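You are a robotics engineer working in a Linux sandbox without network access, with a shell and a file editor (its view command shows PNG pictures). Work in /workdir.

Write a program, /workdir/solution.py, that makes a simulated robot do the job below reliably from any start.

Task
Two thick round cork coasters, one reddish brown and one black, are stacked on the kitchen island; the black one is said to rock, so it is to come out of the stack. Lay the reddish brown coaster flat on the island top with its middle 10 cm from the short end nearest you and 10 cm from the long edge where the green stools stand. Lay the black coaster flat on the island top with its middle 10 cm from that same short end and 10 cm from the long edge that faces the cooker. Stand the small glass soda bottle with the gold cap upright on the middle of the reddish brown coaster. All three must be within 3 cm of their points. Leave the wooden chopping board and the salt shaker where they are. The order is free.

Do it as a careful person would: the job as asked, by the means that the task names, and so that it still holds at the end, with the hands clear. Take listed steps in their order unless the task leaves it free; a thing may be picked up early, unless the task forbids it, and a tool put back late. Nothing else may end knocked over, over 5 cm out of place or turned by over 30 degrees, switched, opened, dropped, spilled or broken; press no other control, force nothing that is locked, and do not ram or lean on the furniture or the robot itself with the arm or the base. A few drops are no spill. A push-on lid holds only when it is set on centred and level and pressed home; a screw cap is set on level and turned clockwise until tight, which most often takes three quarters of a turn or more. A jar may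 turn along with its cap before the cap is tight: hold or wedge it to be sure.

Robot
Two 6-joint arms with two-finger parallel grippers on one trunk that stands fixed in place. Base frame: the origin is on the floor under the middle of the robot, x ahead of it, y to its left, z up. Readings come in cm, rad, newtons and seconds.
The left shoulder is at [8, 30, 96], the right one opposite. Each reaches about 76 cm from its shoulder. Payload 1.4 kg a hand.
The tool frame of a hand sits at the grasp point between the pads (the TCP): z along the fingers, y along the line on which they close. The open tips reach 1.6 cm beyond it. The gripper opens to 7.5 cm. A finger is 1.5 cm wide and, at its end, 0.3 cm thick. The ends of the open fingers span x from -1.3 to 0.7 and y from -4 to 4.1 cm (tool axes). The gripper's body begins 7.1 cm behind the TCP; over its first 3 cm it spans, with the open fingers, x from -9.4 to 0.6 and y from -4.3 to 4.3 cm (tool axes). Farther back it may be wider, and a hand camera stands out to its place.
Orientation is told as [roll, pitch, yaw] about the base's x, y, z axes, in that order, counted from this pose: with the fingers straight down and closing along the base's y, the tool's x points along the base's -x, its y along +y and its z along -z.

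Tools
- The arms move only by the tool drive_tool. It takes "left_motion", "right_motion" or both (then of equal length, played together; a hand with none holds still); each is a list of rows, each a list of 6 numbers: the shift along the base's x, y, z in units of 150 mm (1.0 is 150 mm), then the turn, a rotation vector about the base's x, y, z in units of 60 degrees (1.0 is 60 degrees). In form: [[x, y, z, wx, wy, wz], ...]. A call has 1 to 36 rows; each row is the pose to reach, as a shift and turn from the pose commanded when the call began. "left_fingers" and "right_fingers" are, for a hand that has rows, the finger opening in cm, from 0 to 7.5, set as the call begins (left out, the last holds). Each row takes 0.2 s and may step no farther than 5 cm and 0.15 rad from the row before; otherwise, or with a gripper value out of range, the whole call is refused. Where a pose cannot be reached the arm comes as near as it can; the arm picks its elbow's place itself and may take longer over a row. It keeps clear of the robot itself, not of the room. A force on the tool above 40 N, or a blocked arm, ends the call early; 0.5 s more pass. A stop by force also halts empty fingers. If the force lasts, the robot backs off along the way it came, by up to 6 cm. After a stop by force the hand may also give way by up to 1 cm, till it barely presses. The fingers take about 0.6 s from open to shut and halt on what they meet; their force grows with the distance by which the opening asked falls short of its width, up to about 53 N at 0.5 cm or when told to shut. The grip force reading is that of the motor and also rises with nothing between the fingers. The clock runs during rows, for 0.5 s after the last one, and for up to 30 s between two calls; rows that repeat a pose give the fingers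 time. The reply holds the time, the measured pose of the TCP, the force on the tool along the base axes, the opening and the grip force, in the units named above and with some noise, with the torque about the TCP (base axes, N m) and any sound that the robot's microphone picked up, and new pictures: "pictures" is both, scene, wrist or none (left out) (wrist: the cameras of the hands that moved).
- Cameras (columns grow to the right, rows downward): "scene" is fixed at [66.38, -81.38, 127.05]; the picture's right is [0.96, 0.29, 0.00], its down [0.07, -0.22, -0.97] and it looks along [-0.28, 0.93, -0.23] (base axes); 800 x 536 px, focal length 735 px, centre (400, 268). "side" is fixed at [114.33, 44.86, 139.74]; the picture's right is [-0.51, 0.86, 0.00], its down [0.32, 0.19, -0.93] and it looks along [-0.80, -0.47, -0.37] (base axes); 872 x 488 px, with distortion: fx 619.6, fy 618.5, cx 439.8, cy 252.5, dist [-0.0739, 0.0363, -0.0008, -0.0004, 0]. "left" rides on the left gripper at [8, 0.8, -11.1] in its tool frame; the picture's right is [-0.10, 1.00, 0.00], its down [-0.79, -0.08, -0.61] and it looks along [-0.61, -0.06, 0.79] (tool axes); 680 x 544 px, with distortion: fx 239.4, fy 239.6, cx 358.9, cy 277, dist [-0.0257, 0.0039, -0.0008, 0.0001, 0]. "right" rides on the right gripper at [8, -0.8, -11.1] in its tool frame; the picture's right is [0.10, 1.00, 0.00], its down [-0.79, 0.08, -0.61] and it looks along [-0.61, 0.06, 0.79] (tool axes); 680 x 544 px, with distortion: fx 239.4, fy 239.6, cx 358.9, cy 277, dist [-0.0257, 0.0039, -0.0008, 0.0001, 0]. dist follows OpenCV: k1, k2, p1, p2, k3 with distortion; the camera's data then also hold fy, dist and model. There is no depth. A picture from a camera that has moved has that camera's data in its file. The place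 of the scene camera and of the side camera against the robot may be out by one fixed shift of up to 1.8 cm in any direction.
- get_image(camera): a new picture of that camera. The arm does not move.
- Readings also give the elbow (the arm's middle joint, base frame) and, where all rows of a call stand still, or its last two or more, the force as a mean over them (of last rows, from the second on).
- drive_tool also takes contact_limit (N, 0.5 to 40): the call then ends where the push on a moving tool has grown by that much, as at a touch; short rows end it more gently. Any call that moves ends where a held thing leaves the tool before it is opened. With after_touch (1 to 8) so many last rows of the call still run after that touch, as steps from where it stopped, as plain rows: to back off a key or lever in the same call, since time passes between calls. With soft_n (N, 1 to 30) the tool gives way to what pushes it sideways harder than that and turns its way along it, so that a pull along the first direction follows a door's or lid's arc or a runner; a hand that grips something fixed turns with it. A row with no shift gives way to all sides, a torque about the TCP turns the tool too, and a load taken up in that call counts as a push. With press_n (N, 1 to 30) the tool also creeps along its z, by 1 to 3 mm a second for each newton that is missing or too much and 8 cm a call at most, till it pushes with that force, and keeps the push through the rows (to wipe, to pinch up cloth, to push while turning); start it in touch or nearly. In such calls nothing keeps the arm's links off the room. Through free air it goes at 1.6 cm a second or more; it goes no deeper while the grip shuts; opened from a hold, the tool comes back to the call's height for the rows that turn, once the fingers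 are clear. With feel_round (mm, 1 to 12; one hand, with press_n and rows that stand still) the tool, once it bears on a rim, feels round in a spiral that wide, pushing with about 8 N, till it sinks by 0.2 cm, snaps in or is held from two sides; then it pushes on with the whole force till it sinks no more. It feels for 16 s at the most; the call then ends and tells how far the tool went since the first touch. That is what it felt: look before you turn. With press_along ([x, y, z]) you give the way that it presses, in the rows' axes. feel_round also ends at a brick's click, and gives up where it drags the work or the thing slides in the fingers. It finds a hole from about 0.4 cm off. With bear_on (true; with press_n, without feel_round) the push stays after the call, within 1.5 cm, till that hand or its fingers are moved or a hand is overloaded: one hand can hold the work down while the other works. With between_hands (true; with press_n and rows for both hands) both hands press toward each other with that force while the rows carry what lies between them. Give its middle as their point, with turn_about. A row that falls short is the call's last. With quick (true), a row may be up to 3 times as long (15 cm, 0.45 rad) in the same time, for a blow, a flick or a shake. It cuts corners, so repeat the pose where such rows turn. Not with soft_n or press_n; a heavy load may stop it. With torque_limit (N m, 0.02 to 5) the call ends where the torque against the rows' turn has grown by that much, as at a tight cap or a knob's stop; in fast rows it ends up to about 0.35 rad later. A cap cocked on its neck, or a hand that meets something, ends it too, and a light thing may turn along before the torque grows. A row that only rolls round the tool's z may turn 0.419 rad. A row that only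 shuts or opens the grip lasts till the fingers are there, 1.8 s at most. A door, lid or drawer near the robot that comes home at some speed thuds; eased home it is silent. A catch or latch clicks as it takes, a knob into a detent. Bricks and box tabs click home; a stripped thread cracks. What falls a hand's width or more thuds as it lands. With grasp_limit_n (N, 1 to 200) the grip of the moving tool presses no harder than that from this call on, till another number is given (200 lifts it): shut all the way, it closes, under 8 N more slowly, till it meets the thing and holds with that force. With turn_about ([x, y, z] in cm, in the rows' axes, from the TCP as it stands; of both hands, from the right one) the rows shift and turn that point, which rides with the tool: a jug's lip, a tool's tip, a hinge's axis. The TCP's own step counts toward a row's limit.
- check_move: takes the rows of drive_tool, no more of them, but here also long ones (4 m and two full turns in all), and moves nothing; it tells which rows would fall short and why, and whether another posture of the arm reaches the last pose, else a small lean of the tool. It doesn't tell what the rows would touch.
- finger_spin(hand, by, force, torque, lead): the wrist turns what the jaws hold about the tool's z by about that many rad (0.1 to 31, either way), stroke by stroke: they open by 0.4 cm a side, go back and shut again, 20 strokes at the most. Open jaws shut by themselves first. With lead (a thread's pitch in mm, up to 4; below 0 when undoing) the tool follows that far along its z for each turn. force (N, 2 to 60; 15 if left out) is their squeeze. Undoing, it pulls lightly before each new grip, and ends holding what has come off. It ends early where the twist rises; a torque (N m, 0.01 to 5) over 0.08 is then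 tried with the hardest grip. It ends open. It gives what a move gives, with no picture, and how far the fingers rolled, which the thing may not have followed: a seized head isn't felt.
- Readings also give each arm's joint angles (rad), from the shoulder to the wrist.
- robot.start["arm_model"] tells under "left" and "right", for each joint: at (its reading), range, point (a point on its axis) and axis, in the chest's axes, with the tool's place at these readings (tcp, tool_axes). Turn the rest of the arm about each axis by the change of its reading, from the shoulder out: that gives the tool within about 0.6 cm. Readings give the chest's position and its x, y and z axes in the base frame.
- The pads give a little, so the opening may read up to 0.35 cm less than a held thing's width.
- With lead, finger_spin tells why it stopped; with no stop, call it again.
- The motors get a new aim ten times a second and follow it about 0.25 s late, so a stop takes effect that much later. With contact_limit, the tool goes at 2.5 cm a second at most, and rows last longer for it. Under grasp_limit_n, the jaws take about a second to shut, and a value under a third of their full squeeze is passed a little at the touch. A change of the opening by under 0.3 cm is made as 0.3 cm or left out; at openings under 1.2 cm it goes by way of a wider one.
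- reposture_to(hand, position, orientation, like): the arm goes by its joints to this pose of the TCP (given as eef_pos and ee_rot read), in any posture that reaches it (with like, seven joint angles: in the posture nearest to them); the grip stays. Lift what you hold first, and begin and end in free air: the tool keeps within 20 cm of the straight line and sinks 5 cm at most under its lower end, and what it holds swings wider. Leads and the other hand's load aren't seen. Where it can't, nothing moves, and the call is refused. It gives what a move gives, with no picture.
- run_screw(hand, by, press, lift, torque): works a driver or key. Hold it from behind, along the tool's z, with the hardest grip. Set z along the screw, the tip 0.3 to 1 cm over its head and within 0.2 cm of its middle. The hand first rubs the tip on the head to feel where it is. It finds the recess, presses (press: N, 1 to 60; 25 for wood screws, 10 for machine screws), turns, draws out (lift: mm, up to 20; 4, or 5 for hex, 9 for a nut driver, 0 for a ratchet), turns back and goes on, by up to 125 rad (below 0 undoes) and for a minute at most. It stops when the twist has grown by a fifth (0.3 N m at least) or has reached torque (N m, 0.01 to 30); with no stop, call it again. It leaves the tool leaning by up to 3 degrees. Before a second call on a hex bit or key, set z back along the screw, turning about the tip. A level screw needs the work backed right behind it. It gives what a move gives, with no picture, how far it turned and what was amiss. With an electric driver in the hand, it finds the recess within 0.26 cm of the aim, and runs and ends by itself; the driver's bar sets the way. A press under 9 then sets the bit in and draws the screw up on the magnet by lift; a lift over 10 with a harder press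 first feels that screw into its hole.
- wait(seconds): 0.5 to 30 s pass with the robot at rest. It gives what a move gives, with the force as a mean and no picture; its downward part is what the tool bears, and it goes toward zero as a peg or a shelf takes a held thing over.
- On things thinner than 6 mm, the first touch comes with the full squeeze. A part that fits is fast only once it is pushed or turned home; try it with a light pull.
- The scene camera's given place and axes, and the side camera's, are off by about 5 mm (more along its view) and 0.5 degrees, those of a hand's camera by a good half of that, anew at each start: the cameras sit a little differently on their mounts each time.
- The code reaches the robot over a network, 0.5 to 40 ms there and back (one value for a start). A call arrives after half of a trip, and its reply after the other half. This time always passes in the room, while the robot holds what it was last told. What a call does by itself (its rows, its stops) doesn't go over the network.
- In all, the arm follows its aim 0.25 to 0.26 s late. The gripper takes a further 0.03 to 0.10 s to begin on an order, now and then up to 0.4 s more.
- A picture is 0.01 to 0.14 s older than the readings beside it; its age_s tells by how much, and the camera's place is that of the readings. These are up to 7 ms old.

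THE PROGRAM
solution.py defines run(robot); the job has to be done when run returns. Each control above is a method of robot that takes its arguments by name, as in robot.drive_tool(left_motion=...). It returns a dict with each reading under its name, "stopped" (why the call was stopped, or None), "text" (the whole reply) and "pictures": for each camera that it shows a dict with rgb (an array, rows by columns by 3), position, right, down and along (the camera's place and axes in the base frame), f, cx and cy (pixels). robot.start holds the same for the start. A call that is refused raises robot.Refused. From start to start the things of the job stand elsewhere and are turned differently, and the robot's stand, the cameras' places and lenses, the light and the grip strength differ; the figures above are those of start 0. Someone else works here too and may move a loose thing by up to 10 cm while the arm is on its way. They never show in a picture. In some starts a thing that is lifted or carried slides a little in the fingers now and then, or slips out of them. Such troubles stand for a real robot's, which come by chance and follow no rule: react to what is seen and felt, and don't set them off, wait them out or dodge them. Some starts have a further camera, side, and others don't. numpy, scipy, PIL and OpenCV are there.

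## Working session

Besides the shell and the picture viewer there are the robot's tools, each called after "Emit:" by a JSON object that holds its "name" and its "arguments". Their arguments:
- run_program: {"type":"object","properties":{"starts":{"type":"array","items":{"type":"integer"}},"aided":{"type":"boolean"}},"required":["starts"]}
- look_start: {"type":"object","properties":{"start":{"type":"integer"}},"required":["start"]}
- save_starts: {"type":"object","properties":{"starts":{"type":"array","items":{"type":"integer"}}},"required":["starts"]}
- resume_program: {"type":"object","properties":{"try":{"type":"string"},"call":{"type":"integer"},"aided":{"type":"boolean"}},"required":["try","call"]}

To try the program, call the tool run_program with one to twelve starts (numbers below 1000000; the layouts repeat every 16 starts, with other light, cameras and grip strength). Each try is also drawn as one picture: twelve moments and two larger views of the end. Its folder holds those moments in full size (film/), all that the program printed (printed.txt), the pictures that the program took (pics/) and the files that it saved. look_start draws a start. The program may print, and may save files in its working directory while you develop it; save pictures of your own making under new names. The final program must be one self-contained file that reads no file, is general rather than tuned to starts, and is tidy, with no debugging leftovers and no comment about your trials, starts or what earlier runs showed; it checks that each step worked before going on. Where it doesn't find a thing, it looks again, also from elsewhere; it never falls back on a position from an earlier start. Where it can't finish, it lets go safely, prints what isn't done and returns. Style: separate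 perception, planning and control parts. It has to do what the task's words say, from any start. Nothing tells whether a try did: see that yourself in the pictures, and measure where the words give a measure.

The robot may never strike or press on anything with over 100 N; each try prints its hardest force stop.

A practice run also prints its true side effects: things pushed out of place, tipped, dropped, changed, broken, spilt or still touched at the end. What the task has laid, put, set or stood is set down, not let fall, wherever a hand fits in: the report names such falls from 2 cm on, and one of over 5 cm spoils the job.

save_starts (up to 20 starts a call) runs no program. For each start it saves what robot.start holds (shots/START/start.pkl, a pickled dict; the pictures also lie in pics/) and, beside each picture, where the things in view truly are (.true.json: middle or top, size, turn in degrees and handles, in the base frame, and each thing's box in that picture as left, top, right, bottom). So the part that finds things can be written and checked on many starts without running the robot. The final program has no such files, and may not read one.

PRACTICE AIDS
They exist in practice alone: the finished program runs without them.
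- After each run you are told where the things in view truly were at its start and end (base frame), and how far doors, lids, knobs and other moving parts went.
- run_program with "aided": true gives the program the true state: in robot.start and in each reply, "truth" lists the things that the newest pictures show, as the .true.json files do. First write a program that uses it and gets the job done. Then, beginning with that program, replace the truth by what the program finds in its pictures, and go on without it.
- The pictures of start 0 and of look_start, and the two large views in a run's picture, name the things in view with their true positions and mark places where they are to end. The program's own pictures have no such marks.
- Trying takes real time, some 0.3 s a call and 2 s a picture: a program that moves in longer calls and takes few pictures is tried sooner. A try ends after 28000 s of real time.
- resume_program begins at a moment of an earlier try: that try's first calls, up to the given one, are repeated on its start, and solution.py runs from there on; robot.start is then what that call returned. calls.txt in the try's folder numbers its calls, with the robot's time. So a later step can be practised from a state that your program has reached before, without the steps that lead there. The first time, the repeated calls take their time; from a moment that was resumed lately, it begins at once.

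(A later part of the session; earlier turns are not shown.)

```bash
cd /workdir; ls; ls runs | tail -20; cat dev/build.sh; wc -l src/*.py
```

```text
dev
pics
runs
shots
solution.py
src
start0
002_start0
003_start12
004_start12
006_start0
006_start1
006_start11
006_start13
006_start3
006_start5
006_start6
006_start7
006_start8
006_start9
007_start0
007_start1
#!/bin/bash
# build.sh [dev [extra.py]] : concatenates src into solution.py
cd /workdir
if [ "$1" = dev ]; then cat src/[a-y]_*.py $2 dev/wrap.py > solution.py; else cat src/[a-y]_*.py > solution.py; fi
python3 -m py_compile solution.py && rm -rf __pycache__ && wc -l solution.py
  116 src/a_head.py
   92 src/b_kin.py
  409 src/c_vision.py
  106 src/d_find.py
  258 src/e_eyes.py
  278 src/f_plan.py
  222 src/g_ctrl.py
 1481 total
```

```bash
cd /workdir; cat src/a_head.py src/b_kin.py
```

```text
"""Unstack two coasters onto their places on the island and stand the bottle on the red one.

Perception fits the known shapes (island, board, coasters, bottle) to the edges in the pictures.
The same fit tells where a hand truly is, which its motor readings do only roughly.
Planning searches hands and approach directions for reachable, collision-free poses.
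Control plays those poses, looks again before every contact and checks every step.

Lengths are in cm, angles in rad unless a name or a docstring says degrees.
"""
import functools
import itertools

import cv2
import numpy as np
from scipy.spatial.transform import Rotation

# ----------------------------------------------------------------------------------------------
# The things and the task
# ----------------------------------------------------------------------------------------------
TABLE_Z = 90.0
ISLAND_LENGTH, ISLAND_WIDTH, ISLAND_SLAB = 126.0, 70.0, 2.8
BOARD_LENGTH, BOARD_WIDTH, BOARD_HEIGHT = 32.0, 24.0, 2.8
COASTER_RADIUS, COASTER_HEIGHT = 8.5, 2.4
BOTTLE_RADIUS, BOTTLE_HEIGHT = 2.7, 16.5
BOTTLE_PROFILE = np.array([[0.6, 2.7], [7.0, 2.7], [8.0, 2.58], [12.8, 1.2], [15.5, 1.15]])  # height, radius
CAP_RADIUS, CAP_HEIGHT = 1.5, 0.7
SHAKER_RADIUS, SHAKER_HEIGHT = 2.05, 8.0
GOAL_INSET = 10.0

HANDS = ("left", "right")
UP = np.array([0.0, 0.0, 1.0])


# ----------------------------------------------------------------------------------------------
# Geometry
# ----------------------------------------------------------------------------------------------
def turn_x(angle):
    c, s = np.cos(angle), np.sin(angle)
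    return np.array([[1, 0, 0], [0, c, -s], [0, s, c]])


def turn_y(angle):
    c, s = np.cos(angle), np.sin(angle)
    return np.array([[c, 0, s], [0, 1, 0], [-s, 0, c]])


def turn_z(angle):
    c, s = np.cos(angle), np.sin(angle)
    return np.array([[c, -s, 0], [s, c, 0], [0, 0, 1]])


def turn_by(vector):
    return Rotation.from_rotvec(vector).as_matrix()


def turn_vector(matrix):
    return Rotation.from_matrix(matrix).as_rotvec()


def unit(vectors):
    return vectors / np.maximum(np.linalg.norm(vectors, axis=-1, keepdims=True), 1e-9)


def heading(angle):
    return np.array([np.cos(angle), np.sin(angle), 0.0])


def bearing(vector):
    return np.arctan2(vector[1], vector[0])


def gap_xy(a, b):
    return float(np.hypot(a[0] - b[0], a[1] - b[1]))


def ring(radius, height, count):
    angles = np.arange(count) * 2 * np.pi / count
    return np.c_[radius * np.cos(angles), radius * np.sin(angles), np.full(count, height)]


def ramp(value, low, high):
    return np.clip((value - low) / (high - low), 0.0, 1.0)


class Pose:
    """A position and an orientation. a @ b composes; a.at(points) takes local points outward."""

    def __init__(self, pos=(0, 0, 0), rot=np.eye(3)):
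        self.pos, self.rot = np.array(pos, float), np.array(rot, float)

    def at(self, points):
        return np.asarray(points) @ self.rot.T + self.pos

    def local(self, points):
        return (np.asarray(points) - self.pos) @ self.rot

    def __matmul__(self, other):
        return Pose(self.at(other.pos), self.rot @ other.rot)

    def inverse(self):
        return Pose(-self.pos @ self.rot, self.rot.T)

    def shifted(self, shift):
        return Pose(self.pos + shift, self.rot)

    def stepped(self, step):
        """Shifted by step[:3] and turned about its own position by step[3:], both in outer axes."""
        return Pose(self.pos + step[:3], turn_by(step[3:]) @ self.rot)

    def step_to(self, other):
        return np.r_[other.pos - self.pos, turn_vector(other.rot @ self.rot.T)]

    def toward(self, other, share):
        return self.stepped(share * self.step_to(other))


# ----------------------------------------------------------------------------------------------
# The robot's build
# ----------------------------------------------------------------------------------------------
MIRROR = {"left": -1, "right": 1}
ARM_BASE = {"left": np.array([6.0, 30.0, 96.0]), "right": np.array([6.0, -30.0, 96.0])}
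SHOULDER_OFFSET, UPPER_ARM, FOREARM, WRIST_LINK, ELBOW_BEND = 2.0, 26.4, 25.22, 7.4, 0.24
WRIST_TO_TCP = np.array([4.4, 0.0, 16.63])
JOINT_LOW = np.array([-2.583, -1.536, 0.035, -1.536, 0.035, -2.059])
JOINT_HIGH = np.array([3.019, 2.059, 3.054, 1.536, 3.107, 2.059])
FINGERS_DOWN = np.diag([-1.0, 1.0, -1.0])
FULL_OPEN, TIP_REACH = 7.5, 1.6
CAMERA_PLACE = np.array([8.0, 0.0, -11.1])
# One finger in tool axes, y counted outward from its pad: the blade, and the root that carries it.
FINGER_BLADE = np.array([[0.5, 0, 1.7], [-0.9, 0, 1.5], [0.5, 0.4, 1.6], [-0.7, 0.4, 1.6],
                         [0.4, 0, -4.7], [0.4, 2.8, -4.7], [-5.0, 0, -4.7], [-5.0, 2.8, -4.7]])
FINGER_ROOT = np.array(list(itertools.product((-9.4, 0.4), (0.0, 2.8), (-4.7, -7.1))))
GRIPPER_BODY = np.array(list(itertools.product((-9.4, 0.6), (-4.4, 4.4), (-5.8, -10.1))))


def read_pose(reading, hand):
    turn = Rotation.from_euler("xyz", reading[hand + "_ee_rot"]).as_matrix()
    return Pose(reading[hand + "_eef_pos"], turn @ FINGERS_DOWN)


def read_joints(reading, hand):
    return np.delete(reading[hand + "_joint angles"], 2)


def forward(hand, joints):
    """The tool's pose, and the places of shoulder, elbow, wrist pitch joint and wrist centre."""
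    side = MIRROR[hand]
    swing = turn_z(side * joints[0])
    pitch = joints[1] + joints[2] + joints[3]
    slopes = np.array([np.pi / 2, joints[1], joints[1] + joints[2] - ELBOW_BEND, pitch])
    links = np.c_[np.sin(slopes), np.zeros(4), np.cos(slopes)]
    links *= np.array([SHOULDER_OFFSET, UPPER_ARM, FOREARM, WRIST_LINK])[:, None]
    chain = ARM_BASE[hand] + np.cumsum(links, axis=0) @ swing.T
    rot = swing @ turn_y(pitch) @ turn_x(side * (joints[4] - np.pi / 2)) @ turn_z(side * joints[5])
    return Pose(chain[3] + rot @ WRIST_TO_TCP, rot), chain


def inverse(hand, pose):
    """Joint angles (elbow up) for a tool pose, or None where it is beyond the arm's length."""
    side = MIRROR[hand]
    wrist = pose.at(-WRIST_TO_TCP) - ARM_BASE[hand]
    swing = bearing(wrist)
    rot = turn_z(-swing) @ pose.rot
    pitch = (np.arctan2(rot[0, 2], rot[2, 2]) + np.pi / 2) % (2 * np.pi) - np.pi / 2
    out = np.hypot(wrist[0], wrist[1]) - SHOULDER_OFFSET - WRIST_LINK * np.sin(pitch)
    high = wrist[2] - WRIST_LINK * np.cos(pitch)
    cosine = (out ** 2 + high ** 2 - UPPER_ARM ** 2 - FOREARM ** 2) / (2 * UPPER_ARM * FOREARM)
    if abs(cosine) > 1:
        return None
    bend = np.arccos(cosine)
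    shoulder = np.arctan2(out, high) - np.arctan2(FOREARM * np.sin(bend), UPPER_ARM + FOREARM * cosine)
    elbow = bend + ELBOW_BEND
    yaw, roll = -np.arcsin(np.clip(rot[1, 2], -1, 1)), np.arctan2(rot[1, 0], rot[1, 1])
    return np.array([side * swing, shoulder, elbow, pitch - shoulder - elbow, side * yaw + np.pi / 2, side * roll])


def joint_room(joints):
    """How far the joints are from their nearest limit; negative where the posture is impossible."""
    return -1.0 if joints is None else min((joints - JOINT_LOW).min(), (JOINT_HIGH - joints).min())


def pointing(azimuth, dip, roll=0):
    """Fingers along an azimuth, dip degrees below level, rolled by degrees (0: camera underneath)."""
    return turn_z(azimuth) @ turn_y(np.radians(90 + dip)) @ turn_z(np.radians(roll))


def gripper_parts(opening):
    """Corners of the gripper's convex parts, in tool axes."""
    pad = np.array([0, opening / 2, 0])
    return [GRIPPER_BODY] + [(part + pad) * [1, side, 1] for part in (FINGER_BLADE, FINGER_ROOT) for side in (1, -1)]


@functools.cache
def gripper_points(opening):
    """Points all over the gripper: its parts' corners and the middles between them."""
    return np.array([(a + b) / 2 for part in gripper_parts(opening)
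                     for a, b in itertools.combinations_with_replacement(part, 2)])


def arm_rods(tool, chain):
    """The arm's links, wrist motors and camera stalk as (start, end, radius)."""
    shoulder, elbow, pitch_joint, wrist = chain
    crest = unit(np.cross(wrist - pitch_joint, np.cross(UP, tool.at(-WRIST_TO_TCP) - shoulder)))
    return [(shoulder, elbow, 4.0), (elbow, pitch_joint, 3.6), (pitch_joint, wrist, 3.4),
            (wrist, wrist + 6 * crest, 3.2), (wrist, tool.at([-4.4, 0, -10]), 3.2),
            (tool.at([-2, 0, -12]), tool.at(CAMERA_PLACE + [0.8, 0, -1]), 1.6)]
```

```bash
cd /workdir; cat src/g_ctrl.py; cat dev/wrap.py; cat dev/x_drag.py
```

```text
# ----------------------------------------------------------------------------------------------
# Control: one arm
# ----------------------------------------------------------------------------------------------
ROWS_PER_CALL = 36
ROW_UNITS = np.repeat([15.0, np.pi / 3], 3)
BRISK, CALM, SLOW = 3.5, 1.5, 0.6  # cm a row
TURN_PER_CM = 0.04


class Arm:
    """Moves one arm to true poses. Each call is reckoned from the readings, so it also makes up for sag."""

    def __init__(self, robot, eyes, hand):
        self.robot, self.eyes, self.hand = robot, eyes, hand
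        self.error = eyes.errors[hand]
        self.load, self.grip = None, None

    @property
    def joints(self):
        return read_joints(self.eyes.reading, self.hand)

    @property
    def tool(self):
        return self.error.locate(self.joints)[0]

    @property
    def opening(self):
        return self.eyes.reading[self.hand + "_width"]

    def play(self, poses, opening=None, **options):
        """Send poses, given as the motors read them, as rows."""
        origin = forward(self.hand, self.joints)[0]
        if opening is not None:
            options[self.hand + "_fingers"] = opening
        for first in range(0, len(poses), ROWS_PER_CALL):
            batch = poses[first:first + ROWS_PER_CALL]
            options[self.hand + "_motion"] = [(origin.step_to(pose) / ROW_UNITS).tolist() for pose in batch]
            try:
                self.eyes.reading = self.robot.drive_tool(**options)
            except self.robot.Refused as refusal:
                raise Trouble(f"the {self.hand} arm refused a move: {refusal}") from refusal
            origin = batch[-1]
            if self.eyes.reading["stopped"]:
                raise Trouble(f"the {self.hand} arm stopped: {self.eyes.reading['stopped']}")

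    def follow(self, waypoints, pace, **options):
        """Go through joint waypoints in rows no longer than the pace."""
        here = self.joints
        poses, length = [forward(self.hand, here)[0]], 0.0
        previous = poses[0]
        for target in waypoints:
            for joints in np.linspace(here, target, int(np.abs(target - here).max() / 0.002) + 2)[1:]:
                pose = forward(self.hand, joints)[0]
                turn = np.linalg.norm(pose.rot - previous.rot) / np.sqrt(2)
                length += max(np.linalg.norm(pose.pos - previous.pos), turn / TURN_PER_CM)
                previous = pose
                if length > pace - 0.15:
                    poses.append(pose)
                    length = 0.0
            here = target
        self.play(poses[1:] + [previous] * 2, **options)

    def move(self, *targets, pace=SLOW, **options):
        """Go along straight lines through true tool poses."""
        waypoints = []
        for start, end in zip((self.tool, *targets), targets):
            step = start.step_to(end)
            count = int(max(np.linalg.norm(step[:3]), np.linalg.norm(step[3:]) / 0.05)) + 1
            waypoints += [self.error.joints_for(start.toward(end, (k + 1) / count)) for k in range(count)]
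        if any(joint_room(joints) < -0.15 for joints in waypoints):
            raise Trouble(f"the {self.hand} arm can't reach a pose")
        self.follow([np.clip(joints, JOINT_LOW - 0.02, JOINT_HIGH + 0.02) for joints in waypoints], pace, **options)

    def reach(self, target, pace=SLOW, tolerance=0.25, tries=3):
        """Go to a pose, and make up for what friction and weight leave of the way."""
        for _ in range(tries):
            self.move(target, pace=pace)
            miss = self.tool.step_to(target)
            if np.linalg.norm(miss[:3]) < tolerance and np.linalg.norm(miss[3:]) < 0.1 * tolerance:
                return
        if np.linalg.norm(miss[:3]) > tolerance + 1.0:
            raise Trouble(f"the {self.hand} arm is held up")

    def travel(self, target, opening=None):
        """Go to a pose through free air, the hand empty."""
        goal = self.error.joints_for(target)
        if joint_room(goal) < 0:
            raise Trouble(f"the {self.hand} arm can't reach a pose")
        self.follow(Room(self.eyes, self.hand).route(self.joints, goal, FULL_OPEN), BRISK, opening=opening)

    def set_fingers(self, opening, **options):
        self.play([forward(self.hand, self.joints)[0]] * 4, opening, **options)

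    def look(self, *more):
        """Look with this hand's camera, the scene camera and any more; with a load, see how it sits."""
        if self.load:
            self.eyes.things[self.load].pose = self.tool @ self.grip
            self.eyes.held[self.load] = self.tool.pos
        self.eyes.look(self.hand, "scene", *more)
        self.eyes.held = {}
        if self.load:
            self.grip = self.tool.inverse() @ self.eyes.things[self.load].pose


# ----------------------------------------------------------------------------------------------
# Control: the job
# ----------------------------------------------------------------------------------------------
# Where the hands wait and look from: x, distance from the middle, z, and degrees inward and down.
LOOKOUTS = [(33, 25, 117, 20, 52), (33, 30, 123, 18, 42), (28, 30, 112, 10, 55), (40, 20, 125, 15, 55),
            (40, 36, 118, 40, 45), (30, 18, 122, -5, 50)]
HELD_WIDTH = {"red": (1.9, 3.1), "black": (1.9, 3.1), "bottle": (1.6, 3.6)}
NAMES = {"red": "the reddish brown coaster", "black": "the black coaster", "bottle": "the bottle"}
CLOSE_ENOUGH = 1.8


def lookout(hand, index):
    x, out, z, inward, dip = LOOKOUTS[index]
    return Pose([x, -MIRROR[hand] * out, z], pointing(MIRROR[hand] * np.radians(inward), dip))


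class Job:
    def __init__(self, robot):
        self.eyes = Eyes(robot)
        self.things = self.eyes.things
        self.arms = {hand: Arm(robot, self.eyes, hand) for hand in HANDS}

    def goal(self, kind):
        if kind == "bottle":
            return self.things["red"].pos + COASTER_HEIGHT * UP
        side = self.eyes.stool_side * (1 if kind == "red" else -1)
        return self.things["island"].pose.at([GOAL_INSET - ISLAND_LENGTH / 2, side * (ISLAND_WIDTH / 2 - GOAL_INSET), 0])

    def in_place(self, kind):
        if not {"island", "red", kind} <= set(self.things):
            return False
        body, goal = self.things[kind], self.goal(kind)
        return gap_xy(body.pos, goal) < CLOSE_ENOUGH and abs(body.pos[2] - goal[2]) < 0.8 and body.tilt < 5

    def survey(self):
        """Raise the hands and look from one place after another until everything is found."""
        for arm in self.arms.values():
            arm.move(arm.tool.shifted(max(0.0, 102 - arm.tool.pos[2]) * UP), pace=BRISK, opening=FULL_OPEN)
        for index in range(len(LOOKOUTS)):
            for arm in self.arms.values():
                arm.travel(lookout(arm.hand, index))
            self.eyes.survey()
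            if index >= 1 and {"board", *JOB_THINGS} <= set(self.things):
                return
        raise Trouble("not everything was found")

    def reaim(self, arm, grasp):
        """Look, and aim the grasp at its thing as it is now."""
        before = self.things[grasp.kind].pos
        arm.look()
        if grasp.kind not in self.things or np.linalg.norm(self.things[grasp.kind].pos - before) > 2.0:
            raise Trouble(f"{NAMES[grasp.kind]} has moved")
        grasp.aim(Room(self.eyes, arm.hand))

    def check_hold(self, arm):
        low, high = HELD_WIDTH[arm.load]
        if not low < arm.opening < high:
            raise Trouble(f"{NAMES[arm.load]} is not in the fingers")

    def pick_up(self, arm, grasp):
        arm.travel(grasp.hover, grasp.opening)
        self.reaim(arm, grasp)
        arm.move(grasp.hover, grasp.ready, pace=CALM)
        self.reaim(arm, grasp)
        if grasp.kind == "bottle":
            arm.reach(grasp.hold.toward(grasp.ready, 0.3))
            arm.reach(grasp.hold)
        else:
            arm.reach(grasp.close)
            arm.reach(grasp.inside)
            arm.move(grasp.hold)
        arm.set_fingers(0.0)
        arm.load, arm.grip = grasp.kind, grasp.grip()
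        self.check_hold(arm)
        arm.reach(grasp.lifted, tolerance=0.7, tries=7)
        self.check_hold(arm)
        arm.look()

    def plan_release(self, arm, grasp, goal):
        """A way to set the load down as it now sits in the fingers, and the path there."""
        room = Room(self.eyes, arm.hand)
        for _, release in itertools.islice(rank_set_downs(room, grasp, goal, arm.grip), 8):
            path = room.carry_path(arm.load, arm.grip, arm.tool, release.down, arm.opening)
            if path:
                return release, path
        raise Trouble(f"there is no way to set {NAMES[arm.load]} down")

    def transfer(self, grasp, goal):
        arm = self.arms[grasp.hand]
        self.pick_up(arm, grasp)
        release, path = self.plan_release(arm, grasp, goal)
        arm.move(*path, pace=CALM)
        self.check_hold(arm)
        arm.look()
        release = grasp.set_down(goal, release.azimuth, arm.grip)
        arm.reach(release.down.shifted(1.0 * UP), tolerance=0.5)
        arm.move(release.down.shifted(-0.3 * UP))
        if grasp.kind != "bottle":
            arm.move(release.down)
        arm.set_fingers(release.opening)
        arm.load = None
        self.things[grasp.kind].pose = Pose(goal)
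        if grasp.kind != "bottle":
            arm.reach(release.tipped, tolerance=0.4)
        arm.move(release.out)
        arm.move(release.away, pace=CALM)

    def run(self):
        self.survey()
        for kind in JOB_THINGS:
            grasp = plan_transfer(self.eyes, kind, self.goal(kind))
            self.transfer(grasp, self.goal(kind))
            self.arms[grasp.hand].travel(lookout(grasp.hand, 1), FULL_OPEN)
            self.eyes.look(*self.eyes.cameras)


def run(robot):
    Job(robot).run()


# ---- dev logging wrapper (not part of the final program) ----
import pickle as _pk, time as _tm, traceback as _tb, inspect as _in, os as _os
np.set_printoptions(precision=1,suppress=True,linewidth=200)
_OUT=open('log.txt','w');_LOG=[];_ST={}
def _say(*a): print(*a,file=_OUT,flush=True)
def _where():
    fr=[f for f in _in.stack(0)[2:] if not f.function.startswith('_') and f.function not in('play','follow','run','<module>','drive_tool')]
    return '<'.join(f.function for f in fr[:4])
def _truth(o):
    r=[]
    for t in o.get('truth',[]):
        if 'centre' in t and any(k in t['name'] for k in('trivet','bottle')): r.append(f"{t['name'][:4]}{t['centre']}t{t['tilt']}")
    return ' '.join(r)
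class _Robot:
    def __init__(s,r):
        s.r=r;s.start=r.start;s.Refused=r.Refused;s.n=0
        if 'left' not in r.start['pictures'] or 'right' not in r.start['pictures'] or 'scene' not in r.start['pictures']:
            s.start=dict(r.wait(seconds=.5));s.start['pictures']={}
            for c in('scene','side'):
                try: s.start['pictures'].update(r.get_image(camera=c)['pictures'])
                except r.Refused: pass
    def drive_tool(s,**k):
        h='left' if 'left_motion' in k else 'right';a=_ST['job'].arms[h];rows=k[h+'_motion'];p0=forward(h,a.joints)[0]
        o=s.r.drive_tool(**k);s.n+=1;T=a.error.locate(read_joints(o,h))[0];e=p0.stepped(np.array(rows[-1])*ROW_UNITS).step_to(read_pose(o,h))
        _say(f"#{s.n} {o['t']:.0f} {h[0]} {_where()} n{len(rows)} p{T.pos} dip{-np.degrees(np.arcsin(T.rot[2,2])):.0f} e{e[:3]}{np.degrees(np.linalg.norm(e[3:])):.1f} f{np.array(o[h+'_wrist_force']).round(0)} w{o[h+'_width']}",o['stopped'] or '',*[l for l in o['text'].split('\n') if 'sound' in l.lower() or 'thud' in l or 'short' in l])
        return o
    def wait(s,**k):
        s.n+=1;s.last=s.r.wait(**k);return s.last
    def get_image(s,camera):
        s.n+=1;o=s.r.get_image(camera=camera);_ST.setdefault('pics',{}).update(o['pictures']);_ST.setdefault('tr',set()).update(_truth(o).replace(' cork','|cork').replace(' ambe','|ambe').split('|'));return o
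    def __getattr__(s,k): return getattr(s.r,k)
_polish=Eyes.polish
def _pol(s,views,*a,**k):
    before=[v.carrier.expected for v in views];f=_polish(s,views,*a,**k)
    vs=' '.join(f"{v.carrier.kind}:{f.match(view=v):.2f}"+(f"({np.linalg.norm(b.step_to(v.carrier.pose)[:3]):.1f},{np.degrees(np.linalg.norm(b.step_to(v.carrier.pose)[3:])):.1f})" if v.carrier.kind in HANDS else '') for v,b in zip(views,before))
    _say(f"L{len(_LOG)} {vs} |",' '.join(f"{k}{b.pos}t{b.tilt:.0f}m{f.match(b):.2f}" for k,b in s.things.items() if k in JOB_THINGS),'| TRUE',*sorted(_ST.pop('tr',[])))
    pics=_ST.pop('pics',{});dots={}
    for c in f.contours:
        t,w=c.nearest_edges(2.);p=c.position();dots.setdefault(c.view.carrier.kind,[]).append(np.c_[c.pixels+c.normals*p[:,None],(np.abs(t-p)<2)&(w>.25)])
    _LOG.append(dict(reading={k:v for k,v in s.reading.items() if k!='pictures'},pics={n:{**c,'rgb':cv2.imencode('.png',c['rgb'])[1]} for n,c in pics.items()},dots={k:np.vstack(v) for k,v in dots.items()},things={k:(b.pos,b.pose.rot) for k,b in s.things.items()},cams={v.carrier.kind:(v.carrier.pose.pos,v.carrier.pose.rot,v.mount.pos,v.mount.rot) for v in views},where=_where(),call=_ST['robot'].n))
    return f
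Eyes.polish=_pol
_ti=Trouble.__init__
def _tr(s,*a): _ti(s,*a);_say('TROUBLE',*a)
Trouble.__init__=_tr
_ji=Job.__init__
def _j(s,r): _ji(s,r);_ST['job']=s
Job.__init__=_j
_pt=plan_transfer
def plan_transfer(*a,**k):
    g=_pt(*a,**k);_say('PLAN',a[1],a[2],g and {k:(round(float(np.degrees(v) if k=='azimuth' else v),1) if not isinstance(v,str) else v) for k,v in vars(g).items() if k in('hand','azimuth','roll','dip','depth')});return g
_run=run
def run(robot):
    _ST['robot']=_Robot(robot);t=_tm.time()
    try: _run(_ST['robot'])
    except Exception: _say(_tb.format_exc());print('CRASH',_tb.format_exc()[-300:])
    finally: _say('real %.0f'%(_tm.time()-t));_pk.dump(_LOG,open('log.pkl','wb'))


def run(robot):
    J=Job(robot);J.survey();E=J.eyes
    for kind,hand,vec,dip,mode in (('black','right',[8,0,0],55,'n'),('black','right',[-8,3,0],55,'d'),('black','right',[0,6,0],65,'n'),('red','left',[7,-4,0],55,'d')):
        A=J.arms[hand];c=J.things[kind].pos+2.4*UP;az=bearing(c-ARM_BASE[hand]);R=pointing(az,dip)
        P=lambda p:Pose(p-R@[0,0,1.7],R)
        A.travel(P(c+7*UP),0.);A.look();c=J.things[kind].pos+2.4*UP
        A.reach(P(c+.6*UP))
        if mode=='n':
            A.move(P(c),press_n=5,press_along=[0,0,-1]);A.play([forward(hand,A.joints)[0]]*8,press_n=5,press_along=[0,0,-1])
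            A.move(A.tool.shifted(vec),press_n=5,press_along=[0,0,-1])
        else:
            A.move(P(c-1.8*UP));A.move(A.tool.shifted(vec))
        A.look()
        A.reach(A.tool.shifted(6*UP),tolerance=1)
        A.look()
```

```bash
cd /workdir; cat src/e_eyes.py; cat src/d_find.py
```

```text
# ----------------------------------------------------------------------------------------------
# Perception: what is believed about the hands and the things
# ----------------------------------------------------------------------------------------------
class Trouble(Exception):
    """A step did not work out."""


class ArmError:
    """A Kalman filter for how an arm differs from its readings: joint zeros, base shift and turn, tool shift."""
    INITIAL = np.r_[np.radians([0.5, 0.5, 0.9, 3.5, 1.8, 2.2]), 1.1, 0.5, 0.2, np.radians([0.2, 0.8, 0.3]), [0.25] * 3]
    DRIFT = np.r_[np.radians([0.15, 0.2, 0.25, 0.4, 0.3, 0.3]), np.zeros(6), [0.2] * 3]

    def __init__(self, hand):
        self.hand = hand
        self.state, self.covariance = np.zeros(15), np.diag(self.INITIAL ** 2)
        self.last_joints = np.zeros(6)

    def frames(self, state):
        """The turn and shift of the whole arm, and the shift of its tool."""
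        base = Pose(ARM_BASE[self.hand])
        return base.stepped(state[6:12]) @ base.inverse(), Pose(state[12:])

    def locate(self, joints, state=None):
        """The true tool pose and arm chain at these joint readings."""
        state = self.state if state is None else state
        outer, inner = self.frames(state)
        tool, chain = forward(self.hand, joints + state[:6])
        return outer @ tool @ inner, outer.at(chain)

    def joints_for(self, pose):
        """The joint readings at which the tool truly has this pose, or None."""
        outer, inner = self.frames(self.state)
        joints = inverse(self.hand, outer.inverse() @ pose @ inner.inverse())
        return None if joints is None else joints - self.state[:6]

    def slopes(self, joints):
        here = self.locate(joints)[0]
        return np.array([here.step_to(self.locate(joints, self.state + 1e-4 * axis)[0]) for axis in np.eye(15)]).T / 1e-4

    def expect(self, joints):
        """The tool as a Body to be fitted. The farther the arm has gone since the last look, the less is known."""
        travel = min(1.0, 0.15 + np.abs(joints - self.last_joints).sum() / 2)
        self.covariance += travel * np.diag(self.DRIFT ** 2)
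        self.last_joints = joints
        slopes = self.slopes(joints)
        tool = Body(self.hand, self.locate(joints)[0])
        tool.spread = np.linalg.cholesky(slopes @ self.covariance @ slopes.T)
        return tool

    def learn(self, pose, doubt):
        """Take in the fitted pose of the tool last expected, and the covariance that the fit left."""
        for _ in range(2):
            slopes = self.slopes(self.last_joints)
            expected = slopes @ self.covariance @ slopes.T
            gain = self.covariance @ slopes.T @ np.linalg.inv(expected)
            self.state = self.state + gain @ self.locate(self.last_joints)[0].step_to(pose)
        kept = np.eye(15) - gain @ slopes
        self.covariance = kept @ self.covariance @ kept.T + gain @ doubt @ gain.T


GOOD_MATCH = {"island": 0.6, "board": 0.3, "red": 0.35, "black": 0.25, "bottle": 0.5, "shaker": 0.35}
# What each thing may stand on; in this order they are searched for.
SUPPORTS = {"board": (), "red": ("board", "black"), "black": ("board",), "bottle": ("board", "black", "red"),
            "shaker": ()}
JOB_THINGS = ("red", "black", "bottle")


class Eyes:
    """Takes pictures and keeps from them the poses of the things and the errors of the arms."""

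    def __init__(self, robot):
        self.robot, self.reading = robot, robot.start
        self.errors = {hand: ArmError(hand) for hand in HANDS}
        pictures = robot.start["pictures"]
        self.fixed = {name: picture_pose(pictures[name]) for name in pictures if name not in HANDS}
        self.cameras = (*HANDS, *self.fixed)
        self.mounts = {}
        self.things = {}
        self.held = {}  # for a thing in a hand: the point at which it is held
        self.stool_side = 1

    def photograph(self, names):
        self.reading = self.robot.wait(seconds=0.5)
        views = []
        for name in names:
            picture = self.robot.get_image(camera=name)["pictures"][name]
            if name in self.fixed:
                view = View(picture, Body(name, self.fixed[name]).expect(0.15, 0.15, 0.1, 0.1), Pose())
            else:
                if name not in self.mounts:
                    self.mounts[name] = self.measure_mount(picture, read_pose(self.reading, name))
                view = View(picture, self.errors[name].expect(read_joints(self.reading, name)), self.mounts[name])
            self.mask_robot(view)
            views.append(view)
        return views

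    @staticmethod
    def measure_mount(picture, tool):
        """Where a hand's camera sits on its tool, from the outline of the open fingers."""
        camera = Body("camera", tool.inverse() @ picture_pose(picture)).expect(0.3, 0.3, 0.3, 0.3)
        fit = Fit([View(picture, camera, Pose())], [Body("fingers", Pose())]).search(24).refine()
        return camera.pose if fit.match() > 0.3 else camera.expected

    def mask_robot(self, view):
        for hand in HANDS:
            tool, chain = self.errors[hand].locate(read_joints(self.reading, hand))
            for part in gripper_parts(self.reading[hand + "_width"]):
                view.mask(tool.at(part))
            for start, end, radius in arm_rods(tool, chain) if view.carrier.kind != hand else ():
                view.mask(np.array([start, end]), radius + 0.8)

    def learn_arms(self, fit):
        for view in fit.views:
            if view.carrier.kind in HANDS and fit.match(view=view) > 0.3:
                self.errors[view.carrier.kind].learn(view.carrier.pose, fit.doubt(view.carrier))

    @staticmethod
    def align(view, bodies):
        """Find a camera's pose against fixed bodies, from several beginnings where it is much in doubt."""
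        carrier, random = view.carrier, np.random.default_rng(0)
        expected, options = carrier.expected, []
        doubtful = np.abs(carrier.spread[3:]).max() > np.radians(1) or np.abs(carrier.spread[:3]).max() > 1
        for attempt in range(10 if doubtful else 1):
            carrier.pose = expected.stepped(carrier.spread @ random.normal(0, 1.2, 6) * (attempt > 0))
            carrier.expected = carrier.pose
            fit = Fit([view], [body.expect() for body in bodies]).search(40 if doubtful else 20).search(12)
            carrier.expected = expected
            fit.refine()
            options.append((fit.evidence()[0] - (fit.surprise() ** 2).sum(), carrier.pose))
            if fit.match() > 0.7:
                break
        carrier.pose = max(options, key=lambda option: option[0])[1]

    def find_island(self, views):
        """Try the guesses of all views, and keep the one that suits the hands' pictures best."""
        hand_views = [view for view in views if view.carrier.kind in HANDS]
        options = []
        for pose in [pose for view in views for pose in island_guesses(view)]:
            if any(gap_xy(pose.pos, island.pos) < 3 and match > 0.85 for _, match, island, _ in options):
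                continue
            island = Body("island", pose)
            for view in hand_views:
                self.align(view, [island])
            fit = Fit(hand_views, [island.expect(5.0, 0, 0, 5.0)]).refine()
            merit = fit.evidence()[0] * fit.match() - 2 * (fit.surprise() ** 2).sum()
            match = min(fit.match(view=view) for view in hand_views)
            options.append((merit, match, island, [view.carrier.pose for view in hand_views]))
        _, match, island, poses = max(options, key=lambda option: option[0])
        if match > GOOD_MATCH["island"]:
            for view, pose in zip(hand_views, poses):
                view.carrier.pose = pose
            self.things["island"] = island.expect()
            self.stool_side = stool_side(hand_views, island)
        return "island" in self.things

    def supports(self, kind):
        return [self.things[other] for other in SUPPORTS[kind] if other in self.things]

    def rest(self, body):
        """Put the estimate level on what is under it, if it lies nearly so."""
        height = support_height(body.pos, self.supports(body.kind))
        if abs(body.pos[2] - height) < 1.0 and body.tilt < 5:
            body.pose = Pose([*body.pos[:2], height], turn_z(bearing(body.pose.rot[:, 0])))

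    def fit_alone(self, body, views, reach):
        """Fit one body while the cameras and all else stay as they are."""
        spreads = [view.carrier.spread for view in views]
        for view in views:
            view.carrier.spread = np.zeros((6, 0))
        others = [other for other in self.things.values() if other.kind != body.kind]
        fit = Fit(views, [body], others).search(reach).search(10).refine()
        for view, spread in zip(views, spreads):
            view.carrier.spread = spread
        return fit

    def find(self, kind, views):
        """Search the island for a thing; it is forgotten where it isn't found."""
        former = self.things.pop(kind, None)
        rises = (0.0, COASTER_HEIGHT) if kind == "red" else (0.0,)
        guesses = thing_guesses(kind, views, self.things["island"], self.supports(kind), rises)
        if kind == "black" and "red" in self.things and self.things["red"].pos[2] > TABLE_Z + 1.5:
            guesses.append(self.things["red"].pose.shifted(-COASTER_HEIGHT * UP))
        options = []
        for pose in guesses + ([former.pose] if former else []):
            body = Body(kind, pose).expect(2.0, 0.5 * (kind in ("red", "black")), 0, 8.0 * (kind == "board"))
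            fit = self.fit_alone(body, views, 24)
            colours = resemblance(kind, views, body.pos[None], body.pose.rot)[0] / len(views)
            within = any(other.gap(body.pos + 1.2 * UP) < 0.5 for other in self.things.values())
            if fit.match() + 0.3 * colours > GOOD_MATCH[kind] and not within:
                options.append((np.sqrt(fit.evidence()[0]) * (fit.match() + 0.5 * colours), body))
        if options:
            self.things[kind] = max(options, key=lambda option: option[0])[1]
            self.rest(self.things[kind])

    def loosen(self, body, times=1.0):
        """Expect a thing where it was: give or take a little, or as it may give in the fingers that hold it."""
        if body.kind not in self.held:
            return body.expect(0.3 * times, 0, 0, 0.5 * times * (body.kind == "board"))
        shift, rise = (0.15, 0.3) if body.kind == "bottle" else (0.5, 0.15)
        return body.expect(shift * times, rise * times, 2.0 * np.sqrt(times), pivot=self.held[body.kind])

    def polish(self, views, play=1.0):
        """Fit cameras and things together."""
        for kind, body in self.things.items():
            if kind != "island":
                self.loosen(body, play)
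        return Fit(views, list(self.things.values())).refine()

    def survey(self):
        """Find what isn't known yet, with all cameras; the first time, that includes the cameras' own errors."""
        if "island" in self.things:
            return self.look(*self.cameras)
        views = self.photograph(self.cameras)
        if self.find_island(views):
            for kind in ("board", "red", "black"):
                self.find(kind, views[:len(HANDS)])
            for view in views[len(HANDS):]:
                view.carrier.expect(1.3, 1.3, 0.5, 0.5)
                self.align(view, self.things.values())
            for kind in ("bottle", "shaker"):
                self.find(kind, views)
            for kind in set(JOB_THINGS) & set(self.things):
                self.rest(self.things[kind])
            self.things["island"].expect(3.0, 0, 0, 3.0)
            self.learn_arms(self.polish(views, play=6.0))
            self.things["island"].expect()
            self.fixed = {view.carrier.kind: view.carrier.pose for view in views[len(HANDS):]}

    def follow(self, views):
        """Align the cameras, follow the things, and tell which of them aren't where they were."""
        for view in views:
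            self.align(view, [body for body in self.things.values() if body.kind not in self.held])
        lost = [kind for kind in SUPPORTS if kind not in self.things]
        for kind in (kind for kind in ("board", *JOB_THINGS) if kind in self.things):
            body = self.things[kind]
            for times, reach in ((1, 10), (5, 30)):
                total, count = self.fit_alone(self.loosen(body, times), views, reach).evidence()
                if total >= GOOD_MATCH[kind] * max(count, 12):
                    break
                body.pose = body.expected
            else:
                if count >= 12 and kind not in self.held:
                    lost.append(kind)
        return lost

    def look(self, *cameras):
        """Bring all estimates up to date; what is missed is searched for with all cameras."""
        views = self.photograph(cameras)
        lost = self.follow(views)
        if set(lost) & set(JOB_THINGS) and len(views) < len(self.cameras):
            views += self.photograph([name for name in self.cameras if name not in cameras])
            lost = self.follow(views)
        if len(views) == len(self.cameras):
            for kind in (kind for kind in SUPPORTS if kind in lost):
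                self.find(kind, views)
        self.learn_arms(self.polish(views))


# ----------------------------------------------------------------------------------------------
# Perception: first guesses, from anywhere on the island
# ----------------------------------------------------------------------------------------------
def coaster_template(material):
    return [(np.r_[ring(3.5, 1.6, 6), ring(7.2, 1.2, 14)], material, 1.0), (ring(11, 1.2, 14), material, -0.7)]


def board_outline(inset):
    return Prism(BOARD_LENGTH - 2 * inset, BOARD_WIDTH - 2 * inset, 2.0, 0, 0, 4.0).ring + BOARD_HEIGHT / 2 * UP


# For each kind of thing: points, the material expected there, and the weight of seeing it.
TEMPLATES = {
    "red": coaster_template("red"),
    "black": coaster_template("black"),
    "board": [(board_outline(2.5), "timber", 1.0), (board_outline(-3), "timber", -1.0)],
    "bottle": [(ring(0.7, 16.4, 6), "gold", 1.0), (np.r_[ring(3.5, 16.1, 6), ring(0.5, 13.5, 2)], "gold", -1.0),
               (np.r_[ring(1.5, 2.5, 4), ring(1.5, 5.5, 4)], "green", 1.0), (ring(5.5, 4, 8), "green", -0.7)],
    "shaker": [(np.r_[ring(1, 1.5, 4), ring(1, 4, 4)], "white", 1.0), (ring(5, 3, 10), "white", -1.0)],
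}


def best_apart(poses, scores, count, distance):
    """The best-scoring poses that lie some distance apart."""
    chosen = []
    for index in np.argsort(-np.asarray(scores))[:3000]:
        if len(chosen) < count and all(gap_xy(poses[index].pos, other.pos) > distance for other in chosen):
            chosen.append(poses[index])
    return chosen


def island_guesses(view):
    """Island poses whose near end and long edges lie on borders of wood in this view."""
    along, across = np.arange(15.0, 115.0), np.arange(-90.0, 90.0)
    grid = np.stack(np.meshgrid(along, across, TABLE_Z, indexing="ij"), axis=-1)[:, :, 0]
    half, length = round(ISLAND_WIDTH / 2), 50
    poses, scores = [], []
    for yaw in np.radians(np.arange(-60, 61, 2.5)):
        colour, shown = view.sample(grid @ turn_z(yaw).T)
        wood = likeness("wood", colour)

        def border(axis, inward):
            inner, outer = (np.roll(colour, -way, axis) for way in (inward, -inward))
            contrast = np.linalg.norm((inner - outer) * [1, 2.5, 2], axis=-1)
            clear = np.roll(wood * shown, -2 * inward, axis) * np.roll(shown, inward, axis)
            return (ramp(contrast, 0.1, 0.4) * clear).astype(np.float32)

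        end = cv2.blur(border(0, 1), (2 * half, 1))
        sides = np.roll(border(1, 1), half, 1) + np.roll(border(1, -1), -half, 1)
        sides = cv2.blur(cv2.dilate(sides, np.ones((1, 3))), (1, length), anchor=(0, 0))
        score = (np.sqrt(np.maximum(end, 0)) * np.sqrt(np.maximum(sides, 0)))[2:length, half:-half]
        row, column = np.unravel_index(np.argmax(score), score.shape)
        poses.append(Pose(turn_z(yaw) @ (grid[row + 2, column + half] + [ISLAND_LENGTH / 2, 0, 0]), turn_z(yaw)))
        scores.append(score.max())
    return best_apart(poses, scores, 2, 8.0)


def resemblance(kind, views, places, rot):
    """For each place, how well the views' colours suit a thing there, summed over the views."""
    score = np.zeros(len(places))
    for view, (points, material, weight) in itertools.product(views, TEMPLATES[kind]):
        colour, shown = view.sample(places[:, None] + points @ rot.T)
        score += weight * (likeness(material, colour) * shown).mean(axis=1)
    return score


def support_height(places, supports):
    """The height of the highest top under each place."""
    height = np.full(np.shape(places)[:-1], TABLE_Z)
    for body in supports:
        over = body.shape.footprint_gap(body.pose.local(places)) < 0
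        height = np.where(over, np.maximum(height, body.pos[2] + body.shape.high), height)
    return height


def thing_guesses(kind, views, island, supports, rises=(0.0,)):
    """Poses on the island's nearer part where the views show the thing's colours."""
    spacing, yaws = (2.5, np.radians(np.arange(0, 180, 15))) if kind == "board" else (1.0, [0.0])
    along, across = np.arange(0, 85, spacing) - ISLAND_LENGTH / 2, np.arange(0, ISLAND_WIDTH, spacing)
    places = island.pose.at(np.stack(np.meshgrid(along, across - ISLAND_WIDTH / 2, 0), axis=-1).reshape(-1, 3))
    places[:, 2] = support_height(places, supports)
    places = np.concatenate([places + rise * UP for rise in rises])
    poses, scores = [], []
    for yaw in yaws:
        rot = island.pose.rot @ turn_z(yaw)
        score = resemblance(kind, views, places, rot)
        for index in np.argsort(-score)[:600]:
            poses.append(Pose(places[index], rot))
            scores.append(score[index])
    return best_apart(poses, scores, 4, 5.0)


def stool_side(views, island):
    """+1 where the green stools stand at the island's left long edge, -1 where at its right one."""
    along, out = np.meshgrid(np.arange(5.0, 70.0) - ISLAND_LENGTH / 2, np.arange(1.0, 8.0) + ISLAND_WIDTH / 2)
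    green = {1: 0.0, -1: 0.0}
    for view, side in itertools.product(views, green):
        points = np.dstack([along, side * out, np.full(out.shape, -2.0)])
        eye = island.pose.local(view.camera.pos)
        on_floor = eye + (points - eye) * (eye[2] + TABLE_Z) / (eye[2] + 2.0)
        past_cabinet = side * on_floor[..., 1] > ISLAND_WIDTH / 2
        colour, shown = view.sample(island.pose.at(points))
        green[side] += (likeness("green", colour) * shown * past_cabinet).sum()
    return max(green, key=green.get)
```

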